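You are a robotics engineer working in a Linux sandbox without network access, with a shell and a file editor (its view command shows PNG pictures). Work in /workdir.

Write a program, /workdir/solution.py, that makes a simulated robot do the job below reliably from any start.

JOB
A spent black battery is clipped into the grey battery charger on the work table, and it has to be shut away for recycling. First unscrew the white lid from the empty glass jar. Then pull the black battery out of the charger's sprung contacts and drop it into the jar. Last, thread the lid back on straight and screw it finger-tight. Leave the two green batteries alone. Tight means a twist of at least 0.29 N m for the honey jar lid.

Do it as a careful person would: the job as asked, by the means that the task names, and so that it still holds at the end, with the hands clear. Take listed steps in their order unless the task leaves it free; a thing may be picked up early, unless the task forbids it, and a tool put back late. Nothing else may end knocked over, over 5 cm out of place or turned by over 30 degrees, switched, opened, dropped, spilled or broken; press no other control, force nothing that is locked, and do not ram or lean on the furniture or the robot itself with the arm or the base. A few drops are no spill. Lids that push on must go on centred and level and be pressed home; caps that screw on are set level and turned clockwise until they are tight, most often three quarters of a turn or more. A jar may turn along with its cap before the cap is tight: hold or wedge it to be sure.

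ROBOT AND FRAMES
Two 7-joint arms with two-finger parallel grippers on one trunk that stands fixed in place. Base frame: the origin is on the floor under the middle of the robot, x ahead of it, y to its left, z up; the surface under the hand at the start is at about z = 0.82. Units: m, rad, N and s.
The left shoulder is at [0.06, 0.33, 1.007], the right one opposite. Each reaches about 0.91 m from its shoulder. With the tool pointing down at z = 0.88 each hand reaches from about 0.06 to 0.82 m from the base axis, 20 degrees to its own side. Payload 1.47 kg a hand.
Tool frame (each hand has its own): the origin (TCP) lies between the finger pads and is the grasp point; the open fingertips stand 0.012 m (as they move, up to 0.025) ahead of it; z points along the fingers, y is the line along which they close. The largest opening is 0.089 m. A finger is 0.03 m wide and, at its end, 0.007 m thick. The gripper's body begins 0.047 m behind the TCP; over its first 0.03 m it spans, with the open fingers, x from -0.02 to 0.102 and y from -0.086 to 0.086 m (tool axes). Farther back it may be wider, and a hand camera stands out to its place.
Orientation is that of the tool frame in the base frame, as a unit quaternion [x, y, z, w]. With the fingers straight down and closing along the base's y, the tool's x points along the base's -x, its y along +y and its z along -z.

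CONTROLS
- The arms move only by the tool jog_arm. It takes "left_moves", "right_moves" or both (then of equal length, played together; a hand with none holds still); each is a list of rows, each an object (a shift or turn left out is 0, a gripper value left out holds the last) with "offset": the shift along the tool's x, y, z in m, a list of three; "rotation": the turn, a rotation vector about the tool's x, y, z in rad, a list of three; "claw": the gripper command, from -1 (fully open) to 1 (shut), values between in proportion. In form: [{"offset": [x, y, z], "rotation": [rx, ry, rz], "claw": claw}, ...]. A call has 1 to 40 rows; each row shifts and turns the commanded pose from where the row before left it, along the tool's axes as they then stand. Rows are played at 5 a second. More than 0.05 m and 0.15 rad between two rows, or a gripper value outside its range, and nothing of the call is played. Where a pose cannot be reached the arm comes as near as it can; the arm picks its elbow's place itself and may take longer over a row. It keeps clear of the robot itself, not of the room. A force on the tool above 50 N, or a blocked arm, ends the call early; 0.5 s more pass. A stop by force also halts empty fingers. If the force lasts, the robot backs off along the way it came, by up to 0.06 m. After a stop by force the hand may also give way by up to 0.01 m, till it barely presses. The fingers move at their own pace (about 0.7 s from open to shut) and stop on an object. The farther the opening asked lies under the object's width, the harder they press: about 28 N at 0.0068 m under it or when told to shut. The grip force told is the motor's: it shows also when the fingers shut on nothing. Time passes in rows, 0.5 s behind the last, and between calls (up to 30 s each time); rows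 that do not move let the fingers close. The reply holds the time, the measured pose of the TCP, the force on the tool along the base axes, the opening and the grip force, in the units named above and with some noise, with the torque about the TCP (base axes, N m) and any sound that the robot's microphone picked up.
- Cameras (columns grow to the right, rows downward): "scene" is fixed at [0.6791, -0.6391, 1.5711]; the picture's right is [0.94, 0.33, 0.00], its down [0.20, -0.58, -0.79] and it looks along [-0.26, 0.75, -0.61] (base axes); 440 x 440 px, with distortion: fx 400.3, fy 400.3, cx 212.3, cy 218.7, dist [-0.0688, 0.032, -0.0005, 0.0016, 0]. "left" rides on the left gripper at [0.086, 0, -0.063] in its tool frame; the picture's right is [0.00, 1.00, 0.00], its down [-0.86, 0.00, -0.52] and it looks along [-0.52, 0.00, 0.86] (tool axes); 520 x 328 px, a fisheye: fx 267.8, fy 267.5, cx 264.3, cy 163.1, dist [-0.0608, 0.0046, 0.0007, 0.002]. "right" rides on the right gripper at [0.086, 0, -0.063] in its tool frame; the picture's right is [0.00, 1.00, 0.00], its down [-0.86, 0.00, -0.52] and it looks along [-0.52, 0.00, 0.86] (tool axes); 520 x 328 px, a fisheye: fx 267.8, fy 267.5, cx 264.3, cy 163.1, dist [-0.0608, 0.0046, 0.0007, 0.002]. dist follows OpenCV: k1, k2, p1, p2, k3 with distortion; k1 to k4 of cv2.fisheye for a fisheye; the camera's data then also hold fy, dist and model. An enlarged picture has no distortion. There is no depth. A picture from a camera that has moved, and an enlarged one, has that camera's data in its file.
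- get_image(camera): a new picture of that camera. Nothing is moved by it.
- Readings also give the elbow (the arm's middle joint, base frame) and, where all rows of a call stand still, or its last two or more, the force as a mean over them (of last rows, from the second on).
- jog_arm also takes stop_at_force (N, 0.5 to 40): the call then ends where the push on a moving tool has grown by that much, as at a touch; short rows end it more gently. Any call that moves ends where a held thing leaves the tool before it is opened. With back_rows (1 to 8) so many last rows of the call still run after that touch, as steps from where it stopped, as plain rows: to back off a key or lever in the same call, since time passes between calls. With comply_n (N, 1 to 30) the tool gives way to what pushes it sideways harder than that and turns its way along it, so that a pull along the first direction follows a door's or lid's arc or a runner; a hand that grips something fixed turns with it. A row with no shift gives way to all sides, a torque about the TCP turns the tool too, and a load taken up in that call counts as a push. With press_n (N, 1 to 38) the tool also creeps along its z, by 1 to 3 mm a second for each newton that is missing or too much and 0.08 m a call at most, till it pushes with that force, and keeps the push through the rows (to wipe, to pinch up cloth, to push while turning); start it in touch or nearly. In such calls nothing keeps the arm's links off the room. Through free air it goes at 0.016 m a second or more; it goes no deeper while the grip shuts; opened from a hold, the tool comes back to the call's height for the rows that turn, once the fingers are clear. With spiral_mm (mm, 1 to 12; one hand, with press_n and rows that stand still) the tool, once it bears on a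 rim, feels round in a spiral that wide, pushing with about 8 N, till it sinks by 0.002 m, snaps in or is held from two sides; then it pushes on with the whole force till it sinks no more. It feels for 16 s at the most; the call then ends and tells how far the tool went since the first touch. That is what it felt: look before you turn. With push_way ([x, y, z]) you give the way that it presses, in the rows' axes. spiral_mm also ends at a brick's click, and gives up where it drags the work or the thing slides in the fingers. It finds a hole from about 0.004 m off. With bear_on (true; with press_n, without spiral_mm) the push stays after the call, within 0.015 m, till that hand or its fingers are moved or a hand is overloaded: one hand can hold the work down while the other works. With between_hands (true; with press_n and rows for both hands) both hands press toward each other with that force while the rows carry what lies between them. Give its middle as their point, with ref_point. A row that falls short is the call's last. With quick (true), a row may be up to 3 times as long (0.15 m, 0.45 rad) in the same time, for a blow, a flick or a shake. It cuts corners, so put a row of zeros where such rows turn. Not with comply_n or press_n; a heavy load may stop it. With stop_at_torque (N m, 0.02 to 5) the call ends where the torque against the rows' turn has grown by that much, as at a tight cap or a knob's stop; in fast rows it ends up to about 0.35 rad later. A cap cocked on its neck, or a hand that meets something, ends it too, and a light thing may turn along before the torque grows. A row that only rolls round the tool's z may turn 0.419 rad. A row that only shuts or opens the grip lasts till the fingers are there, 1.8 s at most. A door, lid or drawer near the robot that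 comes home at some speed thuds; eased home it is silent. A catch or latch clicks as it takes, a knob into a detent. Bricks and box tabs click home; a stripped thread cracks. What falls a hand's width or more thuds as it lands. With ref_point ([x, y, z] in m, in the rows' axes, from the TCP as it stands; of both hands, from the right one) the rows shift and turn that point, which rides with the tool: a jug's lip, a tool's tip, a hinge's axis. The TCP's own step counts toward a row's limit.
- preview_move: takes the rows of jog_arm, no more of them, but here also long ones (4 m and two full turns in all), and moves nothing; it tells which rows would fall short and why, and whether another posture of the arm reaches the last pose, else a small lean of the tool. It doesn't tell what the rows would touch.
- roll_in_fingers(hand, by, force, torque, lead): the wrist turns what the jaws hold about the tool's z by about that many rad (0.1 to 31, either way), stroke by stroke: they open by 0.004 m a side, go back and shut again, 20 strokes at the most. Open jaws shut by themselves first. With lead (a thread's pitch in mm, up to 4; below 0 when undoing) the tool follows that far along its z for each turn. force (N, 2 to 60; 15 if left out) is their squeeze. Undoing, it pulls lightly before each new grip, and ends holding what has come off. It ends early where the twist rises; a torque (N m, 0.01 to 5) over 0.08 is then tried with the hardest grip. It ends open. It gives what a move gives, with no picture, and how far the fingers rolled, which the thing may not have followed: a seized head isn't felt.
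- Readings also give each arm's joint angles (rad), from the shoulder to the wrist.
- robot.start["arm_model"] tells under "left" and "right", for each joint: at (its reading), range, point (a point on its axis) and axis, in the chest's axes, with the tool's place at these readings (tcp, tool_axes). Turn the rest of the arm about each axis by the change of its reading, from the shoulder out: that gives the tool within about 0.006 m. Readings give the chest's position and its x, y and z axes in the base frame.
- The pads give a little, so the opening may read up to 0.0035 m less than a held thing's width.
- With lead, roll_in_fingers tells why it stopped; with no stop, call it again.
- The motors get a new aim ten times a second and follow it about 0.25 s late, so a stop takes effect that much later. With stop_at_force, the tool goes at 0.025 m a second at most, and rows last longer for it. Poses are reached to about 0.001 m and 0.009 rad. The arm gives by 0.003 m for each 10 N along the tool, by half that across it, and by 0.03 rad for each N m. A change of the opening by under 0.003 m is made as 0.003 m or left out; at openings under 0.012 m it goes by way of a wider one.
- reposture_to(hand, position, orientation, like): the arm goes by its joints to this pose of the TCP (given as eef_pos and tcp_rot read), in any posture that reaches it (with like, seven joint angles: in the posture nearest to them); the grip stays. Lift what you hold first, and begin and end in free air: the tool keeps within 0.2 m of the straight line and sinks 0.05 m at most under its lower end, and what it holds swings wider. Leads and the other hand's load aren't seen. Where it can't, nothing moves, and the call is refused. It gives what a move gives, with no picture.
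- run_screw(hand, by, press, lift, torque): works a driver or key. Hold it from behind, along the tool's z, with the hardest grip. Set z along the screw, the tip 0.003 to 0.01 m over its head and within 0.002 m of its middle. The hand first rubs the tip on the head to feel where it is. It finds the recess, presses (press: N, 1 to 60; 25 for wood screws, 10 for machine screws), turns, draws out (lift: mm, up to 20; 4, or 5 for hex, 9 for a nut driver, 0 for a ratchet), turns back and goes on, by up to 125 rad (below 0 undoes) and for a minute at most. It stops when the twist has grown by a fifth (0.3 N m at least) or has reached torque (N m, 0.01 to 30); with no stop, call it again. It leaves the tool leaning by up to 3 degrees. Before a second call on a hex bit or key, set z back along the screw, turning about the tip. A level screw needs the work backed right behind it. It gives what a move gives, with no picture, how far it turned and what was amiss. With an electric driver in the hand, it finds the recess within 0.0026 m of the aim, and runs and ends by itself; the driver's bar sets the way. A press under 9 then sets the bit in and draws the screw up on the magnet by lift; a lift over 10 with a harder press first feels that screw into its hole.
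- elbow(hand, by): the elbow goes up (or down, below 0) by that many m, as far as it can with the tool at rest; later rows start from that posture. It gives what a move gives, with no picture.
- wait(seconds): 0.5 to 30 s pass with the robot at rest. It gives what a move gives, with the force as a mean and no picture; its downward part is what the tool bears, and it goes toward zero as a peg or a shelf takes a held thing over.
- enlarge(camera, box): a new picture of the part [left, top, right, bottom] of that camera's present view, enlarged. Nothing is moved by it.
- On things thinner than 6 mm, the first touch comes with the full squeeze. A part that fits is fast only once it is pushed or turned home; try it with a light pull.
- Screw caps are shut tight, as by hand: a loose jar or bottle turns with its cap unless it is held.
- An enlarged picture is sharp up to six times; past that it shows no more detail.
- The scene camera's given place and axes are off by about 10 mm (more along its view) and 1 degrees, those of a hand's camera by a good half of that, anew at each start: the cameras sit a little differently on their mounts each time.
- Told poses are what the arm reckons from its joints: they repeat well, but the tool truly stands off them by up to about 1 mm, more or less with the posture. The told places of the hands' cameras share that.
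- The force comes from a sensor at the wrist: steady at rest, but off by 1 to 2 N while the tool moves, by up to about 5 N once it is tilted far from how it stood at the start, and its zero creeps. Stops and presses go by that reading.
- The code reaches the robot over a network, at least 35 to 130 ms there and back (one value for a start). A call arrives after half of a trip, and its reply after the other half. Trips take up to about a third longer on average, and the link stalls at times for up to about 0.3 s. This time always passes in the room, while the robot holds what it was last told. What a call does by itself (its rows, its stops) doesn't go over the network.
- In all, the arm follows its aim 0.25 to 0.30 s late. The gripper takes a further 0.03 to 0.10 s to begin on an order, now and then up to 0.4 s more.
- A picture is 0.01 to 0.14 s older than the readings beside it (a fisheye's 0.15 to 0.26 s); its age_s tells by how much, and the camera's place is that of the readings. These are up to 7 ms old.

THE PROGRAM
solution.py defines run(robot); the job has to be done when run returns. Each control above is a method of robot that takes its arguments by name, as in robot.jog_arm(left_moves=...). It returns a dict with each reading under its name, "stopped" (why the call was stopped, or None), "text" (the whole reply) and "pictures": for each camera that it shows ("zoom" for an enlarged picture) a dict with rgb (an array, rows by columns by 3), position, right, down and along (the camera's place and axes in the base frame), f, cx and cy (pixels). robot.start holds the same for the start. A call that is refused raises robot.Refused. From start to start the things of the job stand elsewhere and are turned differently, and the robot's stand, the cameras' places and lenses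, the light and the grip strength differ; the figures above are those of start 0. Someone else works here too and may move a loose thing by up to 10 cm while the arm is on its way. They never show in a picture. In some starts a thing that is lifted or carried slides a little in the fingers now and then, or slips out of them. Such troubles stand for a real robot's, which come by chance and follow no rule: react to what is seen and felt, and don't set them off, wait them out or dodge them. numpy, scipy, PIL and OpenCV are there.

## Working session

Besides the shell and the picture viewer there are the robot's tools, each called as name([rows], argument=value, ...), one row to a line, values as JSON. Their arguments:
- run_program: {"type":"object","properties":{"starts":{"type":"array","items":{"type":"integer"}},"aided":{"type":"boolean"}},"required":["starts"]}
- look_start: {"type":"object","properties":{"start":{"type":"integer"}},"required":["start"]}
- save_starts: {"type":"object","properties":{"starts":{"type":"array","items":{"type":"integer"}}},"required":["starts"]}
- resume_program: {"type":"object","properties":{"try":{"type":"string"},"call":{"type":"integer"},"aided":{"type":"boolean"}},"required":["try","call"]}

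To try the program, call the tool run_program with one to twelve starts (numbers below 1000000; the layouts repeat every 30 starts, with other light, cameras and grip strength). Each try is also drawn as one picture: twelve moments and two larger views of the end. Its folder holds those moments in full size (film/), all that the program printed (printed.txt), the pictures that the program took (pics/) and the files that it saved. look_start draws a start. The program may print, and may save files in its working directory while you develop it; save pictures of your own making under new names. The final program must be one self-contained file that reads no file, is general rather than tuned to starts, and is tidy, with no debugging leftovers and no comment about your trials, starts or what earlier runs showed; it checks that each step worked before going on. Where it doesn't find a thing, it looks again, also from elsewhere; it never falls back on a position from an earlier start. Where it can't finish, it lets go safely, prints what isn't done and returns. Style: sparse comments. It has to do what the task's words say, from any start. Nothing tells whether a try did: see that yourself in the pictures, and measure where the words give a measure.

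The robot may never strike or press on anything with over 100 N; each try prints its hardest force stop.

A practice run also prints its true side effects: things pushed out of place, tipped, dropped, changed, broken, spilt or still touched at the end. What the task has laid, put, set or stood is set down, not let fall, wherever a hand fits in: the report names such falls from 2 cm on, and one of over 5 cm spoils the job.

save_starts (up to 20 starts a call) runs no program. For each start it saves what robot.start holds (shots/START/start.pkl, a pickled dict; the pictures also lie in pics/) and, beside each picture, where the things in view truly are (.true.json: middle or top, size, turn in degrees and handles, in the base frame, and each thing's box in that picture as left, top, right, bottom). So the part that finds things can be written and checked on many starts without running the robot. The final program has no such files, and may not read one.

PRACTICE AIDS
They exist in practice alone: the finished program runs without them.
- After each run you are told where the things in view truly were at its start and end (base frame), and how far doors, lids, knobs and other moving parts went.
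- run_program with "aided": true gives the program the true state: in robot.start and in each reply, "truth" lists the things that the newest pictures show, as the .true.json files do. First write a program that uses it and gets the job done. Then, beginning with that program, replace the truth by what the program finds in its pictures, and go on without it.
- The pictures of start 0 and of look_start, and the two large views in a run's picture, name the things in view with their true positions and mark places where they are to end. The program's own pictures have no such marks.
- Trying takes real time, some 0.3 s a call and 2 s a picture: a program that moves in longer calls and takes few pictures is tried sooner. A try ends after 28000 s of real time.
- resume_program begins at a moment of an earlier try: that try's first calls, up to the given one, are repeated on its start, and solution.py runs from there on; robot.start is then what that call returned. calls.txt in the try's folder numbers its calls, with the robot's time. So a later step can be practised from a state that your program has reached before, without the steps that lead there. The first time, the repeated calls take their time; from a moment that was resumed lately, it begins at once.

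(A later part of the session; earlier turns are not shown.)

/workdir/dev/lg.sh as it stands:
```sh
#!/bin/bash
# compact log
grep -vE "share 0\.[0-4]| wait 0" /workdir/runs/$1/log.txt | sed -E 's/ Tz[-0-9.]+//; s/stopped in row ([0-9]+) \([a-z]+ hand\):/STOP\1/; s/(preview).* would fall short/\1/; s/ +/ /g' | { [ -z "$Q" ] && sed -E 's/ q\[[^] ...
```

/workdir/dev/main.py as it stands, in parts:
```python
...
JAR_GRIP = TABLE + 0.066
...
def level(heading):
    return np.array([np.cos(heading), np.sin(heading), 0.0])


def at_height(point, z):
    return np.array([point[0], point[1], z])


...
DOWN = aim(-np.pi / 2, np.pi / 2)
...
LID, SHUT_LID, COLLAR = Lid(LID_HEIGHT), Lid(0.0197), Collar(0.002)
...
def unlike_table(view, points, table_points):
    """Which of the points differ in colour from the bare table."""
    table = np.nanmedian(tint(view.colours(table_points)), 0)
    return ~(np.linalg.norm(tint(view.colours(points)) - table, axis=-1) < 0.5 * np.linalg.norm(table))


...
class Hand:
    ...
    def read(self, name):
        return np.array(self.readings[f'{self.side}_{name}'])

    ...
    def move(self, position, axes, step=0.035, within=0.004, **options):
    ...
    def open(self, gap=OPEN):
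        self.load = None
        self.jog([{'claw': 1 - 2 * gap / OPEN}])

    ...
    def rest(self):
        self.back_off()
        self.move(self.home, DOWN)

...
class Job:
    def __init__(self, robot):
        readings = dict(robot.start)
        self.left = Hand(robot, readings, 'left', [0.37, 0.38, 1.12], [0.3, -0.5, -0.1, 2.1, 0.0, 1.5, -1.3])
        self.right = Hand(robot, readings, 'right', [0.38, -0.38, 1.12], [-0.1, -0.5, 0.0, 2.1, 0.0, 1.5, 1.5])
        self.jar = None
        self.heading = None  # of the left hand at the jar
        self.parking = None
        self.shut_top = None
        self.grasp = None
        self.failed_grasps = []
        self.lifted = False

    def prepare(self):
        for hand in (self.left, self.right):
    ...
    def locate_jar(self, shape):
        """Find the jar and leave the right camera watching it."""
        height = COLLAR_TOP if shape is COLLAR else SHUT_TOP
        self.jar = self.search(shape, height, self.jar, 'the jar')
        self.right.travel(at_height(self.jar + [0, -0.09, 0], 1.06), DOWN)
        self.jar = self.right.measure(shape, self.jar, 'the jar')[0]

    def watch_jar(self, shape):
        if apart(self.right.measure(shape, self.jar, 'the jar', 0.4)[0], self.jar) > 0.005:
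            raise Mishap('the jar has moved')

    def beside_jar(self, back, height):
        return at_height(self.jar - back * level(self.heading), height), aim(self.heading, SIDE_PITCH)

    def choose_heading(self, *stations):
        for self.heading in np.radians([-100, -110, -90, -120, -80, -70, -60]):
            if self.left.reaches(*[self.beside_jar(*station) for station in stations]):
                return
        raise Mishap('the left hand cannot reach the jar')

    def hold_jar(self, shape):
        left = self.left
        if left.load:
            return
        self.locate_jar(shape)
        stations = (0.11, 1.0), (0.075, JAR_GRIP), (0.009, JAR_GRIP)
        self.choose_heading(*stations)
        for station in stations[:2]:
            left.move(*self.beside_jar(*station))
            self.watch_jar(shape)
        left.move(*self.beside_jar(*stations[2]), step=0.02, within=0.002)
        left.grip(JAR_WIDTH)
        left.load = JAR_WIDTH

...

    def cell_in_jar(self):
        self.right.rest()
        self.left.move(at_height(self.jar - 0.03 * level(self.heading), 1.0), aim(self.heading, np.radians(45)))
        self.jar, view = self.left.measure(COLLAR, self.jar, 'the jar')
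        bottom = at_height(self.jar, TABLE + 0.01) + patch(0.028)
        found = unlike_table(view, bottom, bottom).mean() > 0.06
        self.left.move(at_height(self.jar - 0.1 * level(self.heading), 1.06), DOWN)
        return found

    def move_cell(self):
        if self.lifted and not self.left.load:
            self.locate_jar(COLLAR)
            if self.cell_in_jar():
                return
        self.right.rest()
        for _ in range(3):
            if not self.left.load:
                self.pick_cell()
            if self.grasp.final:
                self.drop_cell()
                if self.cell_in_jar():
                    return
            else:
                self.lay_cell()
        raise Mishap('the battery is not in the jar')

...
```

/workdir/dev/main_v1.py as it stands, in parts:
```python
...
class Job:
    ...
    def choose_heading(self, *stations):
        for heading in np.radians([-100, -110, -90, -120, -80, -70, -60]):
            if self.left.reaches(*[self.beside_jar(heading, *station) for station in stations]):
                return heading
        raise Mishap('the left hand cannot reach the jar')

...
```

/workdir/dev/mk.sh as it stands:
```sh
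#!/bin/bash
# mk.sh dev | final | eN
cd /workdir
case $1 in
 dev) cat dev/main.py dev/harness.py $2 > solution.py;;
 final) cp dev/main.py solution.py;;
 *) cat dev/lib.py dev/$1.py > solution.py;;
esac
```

```bash
cd /workdir; python - <<'EOF'
s=open('dev/main.py').read()
def rep(a,b):
    global s
    assert s.count(a)==1,a
    s=s.replace(a,b)
rep('''        found = unlike_table(view, bottom, bottom).mean() > 0.06
        self.left.move(at_height(self.jar - 0.1 * level(self.heading), 1.06), DOWN)
        return found
''','''        covered = unlike_table(view, bottom, bottom).mean()
        self.left.move(at_height(self.jar - 0.1 * level(self.heading), 1.06), DOWN)
        if not self.lifted:
            self.covered_empty = covered
        return covered > self.covered_empty + 0.03
''')
rep('''        if self.lifted and not self.left.load:
            self.locate_jar(COLLAR)
            if self.cell_in_jar():
                return
        self.right.rest()
''','''        if not self.left.load:
            self.locate_jar(COLLAR)
            if self.cell_in_jar():
                return
''')
rep('''        self.lifted = False
''','''        self.lifted = False
        self.covered_empty = 0.0
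''')
rep('''        stations = (0.11, 1.0), (0.075, JAR_GRIP), (0.009, JAR_GRIP)
        self.choose_heading(*stations)
        for station in stations[:2]:
            left.move(*self.beside_jar(*station))
            self.watch_jar(shape)
        left.move(*self.beside_jar(*stations[2]), step=0.02, within=0.002)
''','''        stations = (0.11, 1.0), (0.075, JAR_GRIP), (0.04, JAR_GRIP), (0.009, JAR_GRIP)
        self.choose_heading(*stations)
        for station in stations[:-1]:
            left.move(*self.beside_jar(*station))
            self.watch_jar(shape)
        left.move(*self.beside_jar(*stations[-1]), step=0.02, within=0.002)
''')
rep('''        for self.heading in np.radians([-100, -110, -90, -120, -80, -70, -60]):
            if self.left.reaches''','''        for heading in np.radians([-100, -110, -90, -120, -80, -70, -60]):
            self.heading = heading
            if self.left.reaches''')
rep('''    def cell_in_jar(self):
''','''    def cell_in_jar(self):
        """Look down through the mouth: is more of the bottom covered than before the battery was lifted?"""
''')
open('dev/main.py','w').write(s)
EOF
bash dev/mk.sh dev; python -c "import ast;ast.parse(open('/workdir/solution.py').read())"
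```

```text
(no output)
```

run_program(starts=[144,116,117,118], aided=true)

```text
start 144: the program ran to its end; ended at 454 s after 428 calls; force stops 0; side effects: none; picture: runs/021_start144/film.png
truly, at the start (base frame, m): honey jar middle [0.442, 0.135, 0.874], turned 13.0 degrees; alkaline battery middle [0.815, 0.03, 0.853], turned 90.0 degrees; honey jar lid middle [0.442, 0.135, 0.924], turned 13.0 degrees; rechargeable battery middle [0.579, 0.0, 0.827], turned -91.0 degrees; rechargeable battery middle [0.624, 0.0, 0.827], turned -98.0 degrees; expired library card middle [0.6, 0.11, 0.82], turned -100.0 degrees
truly, at the end (base frame, m): honey jar middle [0.442, 0.135, 0.874], turned 12.0 degrees; alkaline battery middle [0.452, 0.126, 0.848], turned 126.0 degrees; honey jar lid middle [0.442, 0.135, 0.924], turned 20.0 degrees; coin middle [0.622, -0.52, 0.821], turned -173.0 degrees; mobile phone middle [0.68, -0.4, 0.824], turned -100.0 degrees; permit form middle [0.65, 0.26, 0.82], its own corners [[0.54, 0.326, 0.82], [0.55, 0.179, 0.82], [0.76, 0.194, 0.82], [0.75, 0.341, 0.82]], 100% lying open; coin middle [0.615, -0.579, 0.821], turned 120.0 degrees; coloured pencil middle [0.683, -0.3, 0.824], turned 178.0 degrees; coloured pencil middle [0.683, -0.26, 0.824], turned 179.0 degrees
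truly, parts that move: battery tester test button slides from 0 (shut) to 3 (open) mm: -0 at the start, -0 to -0 on the way, -0 at the end; test bay sprung contact slides from 0 (shut) to 5 (open) mm: -0 at the start, -0 to -0 on the way, -0 at the end; front charging bay sprung contact slides from 0 (shut) to 5 (open) mm: -0 at the start, -0 to -0 on the way, -0 at the end; card shredder power switch slides from 0 (shut) to 12 (open) mm: 0 at the start, 0 to 0 on the way, 0 at the end; shredder bin slides from 0 (shut) to 100 (open) mm: 0 at the start, 0 to 0 on the way, 0 at the end; back charging bay sprung contact slides from 0 (shut) to 5 (open) mm: -0 at the start, -0 to -0 on the way, -0 at the end; sharpener shavings drawer slides from 0 (shut) to 45 (open) mm: -0 at the start, -0 to -0 on the way, -0 at the end
The battery is shut in the jar.

start 116: the program ran to its end; ended at 366 s after 358 calls; force stops 0; side effects: none; picture: runs/021_start116/film.png
truly, at the start (base frame, m): honey jar middle [0.247, -0.181, 0.874], turned 131.0 degrees; alkaline battery middle [0.715, 0.13, 0.853], turned 90.0 degrees; honey jar lid middle [0.247, -0.181, 0.924], turned 131.0 degrees; rechargeable battery middle [0.479, 0.1, 0.827], turned -91.0 degrees; rechargeable battery middle [0.524, 0.1, 0.827], turned -98.0 degrees; test bay sprung contact middle [0.585, 0.014, 0.851], slid to -0.0 (shut 0.0, open 0.005); expired library card middle [0.5, 0.21, 0.82], turned -100.0 degrees; battery tester test button middle [0.625, -0.01, 0.847], slid to -0.0 (shut 0.0, open 0.003); battery tester middle [0.62, -0.01, 0.838], turned -90.0 degrees
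truly, at the end (base frame, m): honey jar middle [0.249, -0.181, 0.874], turned 131.0 degrees; alkaline battery middle [0.243, -0.175, 0.831], turned 67.0 degrees; honey jar lid middle [0.249, -0.181, 0.924], turned -179.0 degrees; coin middle [0.522, -0.42, 0.821], turned -173.0 degrees; coin middle [0.515, -0.479, 0.821], turned 120.0 degrees; permit form middle [0.55, 0.36, 0.82], its own corners [[0.44, 0.426, 0.82], [0.45, 0.279, 0.82], [0.66, 0.294, 0.82], [0.65, 0.441, 0.82]], 100% lying open; coin middle [0.528, -0.53, 0.821], turned 53.0 degrees; mobile phone middle [0.58, -0.3, 0.824], turned -100.0 degrees; expired library card middle [0.5, 0.21, 0.82], turned -100.0 degrees; coin middle [0.593, -0.419, 0.821], turned 28.0 degrees; coin middle [0.61, -0.461, 0.821], turned -39.0 degrees; card shredder power switch middle [0.74, 0.376, 1.012], slid to 0.0 (shut 0.0, open 0.012); coin middle [0.597, -0.53, 0.821], turned -106.0 degrees; coloured pencil middle [0.583, -0.2, 0.824], turned 178.0 degrees; tea mug middle [0.541, -0.634, 0.866], turned 120.0 degrees; rechargeable battery middle [0.479, 0.1, 0.827], turned -91.0 degrees
truly, parts that move: test bay sprung contact slides from 0 (shut) to 5 (open) mm: -0 at the start, -0 to -0 on the way, -0 at the end; battery tester test button slides from 0 (shut) to 3 (open) mm: -0 at the start, -0 to -0 on the way, -0 at the end; card shredder power switch slides from 0 (shut) to 12 (open) mm: 0 at the start, 0 to 0 on the way, 0 at the end; front charging bay sprung contact slides from 0 (shut) to 5 (open) mm: -0 at the start, -0 to -0 on the way, -0 at the end; back charging bay sprung contact slides from 0 (shut) to 5 (open) mm: -0 at the start, -0 to -0 on the way, -0 at the end; sharpener shavings drawer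 slides from 0 (shut) to 45 (open) mm: -0 at the start, -0 to -0 on the way, -0 at the end; shredder bin slides from 0 (shut) to 100 (open) mm: 0 at the start, 0 to 0 on the way, 0 at the end
The battery is shut in the jar.

start 117: the program ran to its end; ended at 520 s after 451 calls; force stops 0; side effects: none; picture: runs/021_start117/film.png
truly, at the start (base frame, m): honey jar middle [0.439, 0.117, 0.874], turned 135.0 degrees; alkaline battery middle [0.765, 0.08, 0.853], turned 90.0 degrees; honey jar lid middle [0.439, 0.117, 0.924], turned 135.0 degrees; rechargeable battery middle [0.529, 0.05, 0.827], turned -91.0 degrees; rechargeable battery middle [0.574, 0.05, 0.827], turned -98.0 degrees; coloured pencil middle [0.633, -0.17, 0.824], turned 179.0 degrees; battery tester test button middle [0.675, -0.06, 0.847], slid to -0.0 (shut 0.0, open 0.003); coloured pencil middle [0.633, -0.21, 0.824], turned 179.0 degrees; battery tester middle [0.67, -0.06, 0.838], turned -90.0 degrees; coloured pencil middle [0.633, -0.25, 0.824], turned 178.0 degrees
truly, at the end (base frame, m): honey jar middle [0.439, 0.117, 0.874], turned 135.0 degrees; alkaline battery middle [0.442, 0.116, 0.831], turned 60.0 degrees; honey jar lid middle [0.439, 0.117, 0.924], turned 157.0 degrees; coin middle [0.572, -0.47, 0.821], turned -173.0 degrees; coin middle [0.565, -0.529, 0.821], turned 120.0 degrees; permit form middle [0.6, 0.31, 0.82], its own corners [[0.49, 0.376, 0.82], [0.5, 0.229, 0.82], [0.71, 0.244, 0.82], [0.7, 0.391, 0.82]], 100% lying open; mobile phone middle [0.63, -0.35, 0.824], turned -100.0 degrees; coin middle [0.643, -0.469, 0.821], turned 28.0 degrees; coin middle [0.578, -0.58, 0.821], turned 53.0 degrees; expired library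 card middle [0.55, 0.16, 0.82], turned -100.0 degrees; coloured pencil middle [0.633, -0.25, 0.824], turned 178.0 degrees; coloured pencil middle [0.633, -0.21, 0.824], turned 179.0 degrees; coin middle [0.66, -0.511, 0.821], turned -39.0 degrees; coloured pencil middle [0.633, -0.17, 0.824], turned 179.0 degrees; coin middle [0.647, -0.58, 0.821], turned -106.0 degrees
truly, parts that move: battery tester test button slides from 0 (shut) to 3 (open) mm: -0 at the start, -0 to -0 on the way, -0 at the end; card shredder power switch slides from 0 (shut) to 12 (open) mm: 0 at the start, 0 to 0 on the way, 0 at the end; test bay sprung contact slides from 0 (shut) to 5 (open) mm: -0 at the start, -0 to -0 on the way, -0 at the end; front charging bay sprung contact slides from 0 (shut) to 5 (open) mm: -0 at the start, -0 to -0 on the way, -0 at the end; back charging bay sprung contact slides from 0 (shut) to 5 (open) mm: -0 at the start, -0 to -0 on the way, -0 at the end; shredder bin slides from 0 (shut) to 100 (open) mm: 0 at the start, 0 to 0 on the way, 0 at the end; sharpener shavings drawer slides from 0 (shut) to 45 (open) mm: -0 at the start, -0 to -0 on the way, -0 at the end
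Trouble: the lid does not sit on the neck
The battery is shut in the jar.

start 118: the program ran to its end; ended at 378 s after 369 calls; force stops 0; side effects: none; picture: runs/021_start118/film.png
truly, at the start (base frame, m): honey jar middle [0.359, -0.291, 0.874], turned -159.0 degrees; alkaline battery middle [0.715, 0.08, 0.853], turned 90.0 degrees; honey jar lid middle [0.359, -0.291, 0.924], turned -159.0 degrees; rechargeable battery middle [0.479, 0.05, 0.827], turned -91.0 degrees; rechargeable battery middle [0.524, 0.05, 0.827], turned -98.0 degrees; expired library card middle [0.5, 0.16, 0.82], turned -100.0 degrees; coin middle [0.515, -0.529, 0.821], turned 120.0 degrees; test bay sprung contact middle [0.585, -0.036, 0.851], slid to -0.0 (shut 0.0, open 0.005); coin middle [0.522, -0.47, 0.821], turned -173.0 degrees; coin middle [0.528, -0.58, 0.821], turned 53.0 degrees; tea mug middle [0.541, -0.684, 0.866], turned 120.0 degrees; coin middle [0.593, -0.469, 0.821], turned 28.0 degrees; coin middle [0.61, -0.511, 0.821], turned -39.0 degrees; battery tester test button middle [0.625, -0.06, 0.847], slid to -0.0 (shut 0.0, open 0.003); coin middle [0.597, -0.58, 0.821], turned -106.0 degrees; battery tester middle [0.62, -0.06, 0.838], turned -90.0 degrees
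truly, at the end (base frame, m): honey jar middle [0.426, -0.241, 0.874], turned -163.0 degrees; alkaline battery middle [0.43, -0.244, 0.831], turned -47.0 degrees; honey jar lid middle [0.426, -0.241, 0.924], turned -162.0 degrees; coin middle [0.522, -0.47, 0.821], turned -173.0 degrees; permit form middle [0.55, 0.31, 0.82], its own corners [[0.44, 0.376, 0.82], [0.45, 0.229, 0.82], [0.66, 0.244, 0.82], [0.65, 0.391, 0.82]], 100% lying open; mobile phone middle [0.58, -0.35, 0.824], turned -100.0 degrees; coin middle [0.515, -0.529, 0.821], turned 120.0 degrees; coin middle [0.593, -0.469, 0.821], turned 28.0 degrees; coloured pencil middle [0.583, -0.25, 0.824], turned 178.0 degrees; coin middle [0.528, -0.58, 0.821], turned 53.0 degrees; expired library card middle [0.5, 0.16, 0.82], turned -100.0 degrees; coloured pencil middle [0.583, -0.21, 0.824], turned 179.0 degrees; coin middle [0.61, -0.511, 0.821], turned -39.0 degrees; coloured pencil middle [0.583, -0.17, 0.824], turned 179.0 degrees; coin middle [0.597, -0.58, 0.821], turned -106.0 degrees; tea mug middle [0.541, -0.684, 0.866], turned 120.0 degrees
truly, parts that move: test bay sprung contact slides from 0 (shut) to 5 (open) mm: -0 at the start, -0 to -0 on the way, -0 at the end; battery tester test button slides from 0 (shut) to 3 (open) mm: -0 at the start, -0 to -0 on the way, -0 at the end; card shredder power switch slides from 0 (shut) to 12 (open) mm: 0 at the start, 0 to 0 on the way, 0 at the end; sharpener shavings drawer slides from 0 (shut) to 45 (open) mm: -0 at the start, -0 to -0 on the way, -0 at the end; front charging bay sprung contact slides from 0 (shut) to 5 (open) mm: -0 at the start, -0 to -0 on the way, -0 at the end; back charging bay sprung contact slides from 0 (shut)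 to 5 (open) mm: -0 at the start, -0 to -0 on the way, -0 at the end; shredder bin slides from 0 (shut) to 100 (open) mm: 0 at the start, 0 to 0 on the way, 0 at the end
Trouble: the jar is not where it was
The battery is shut in the jar.
```

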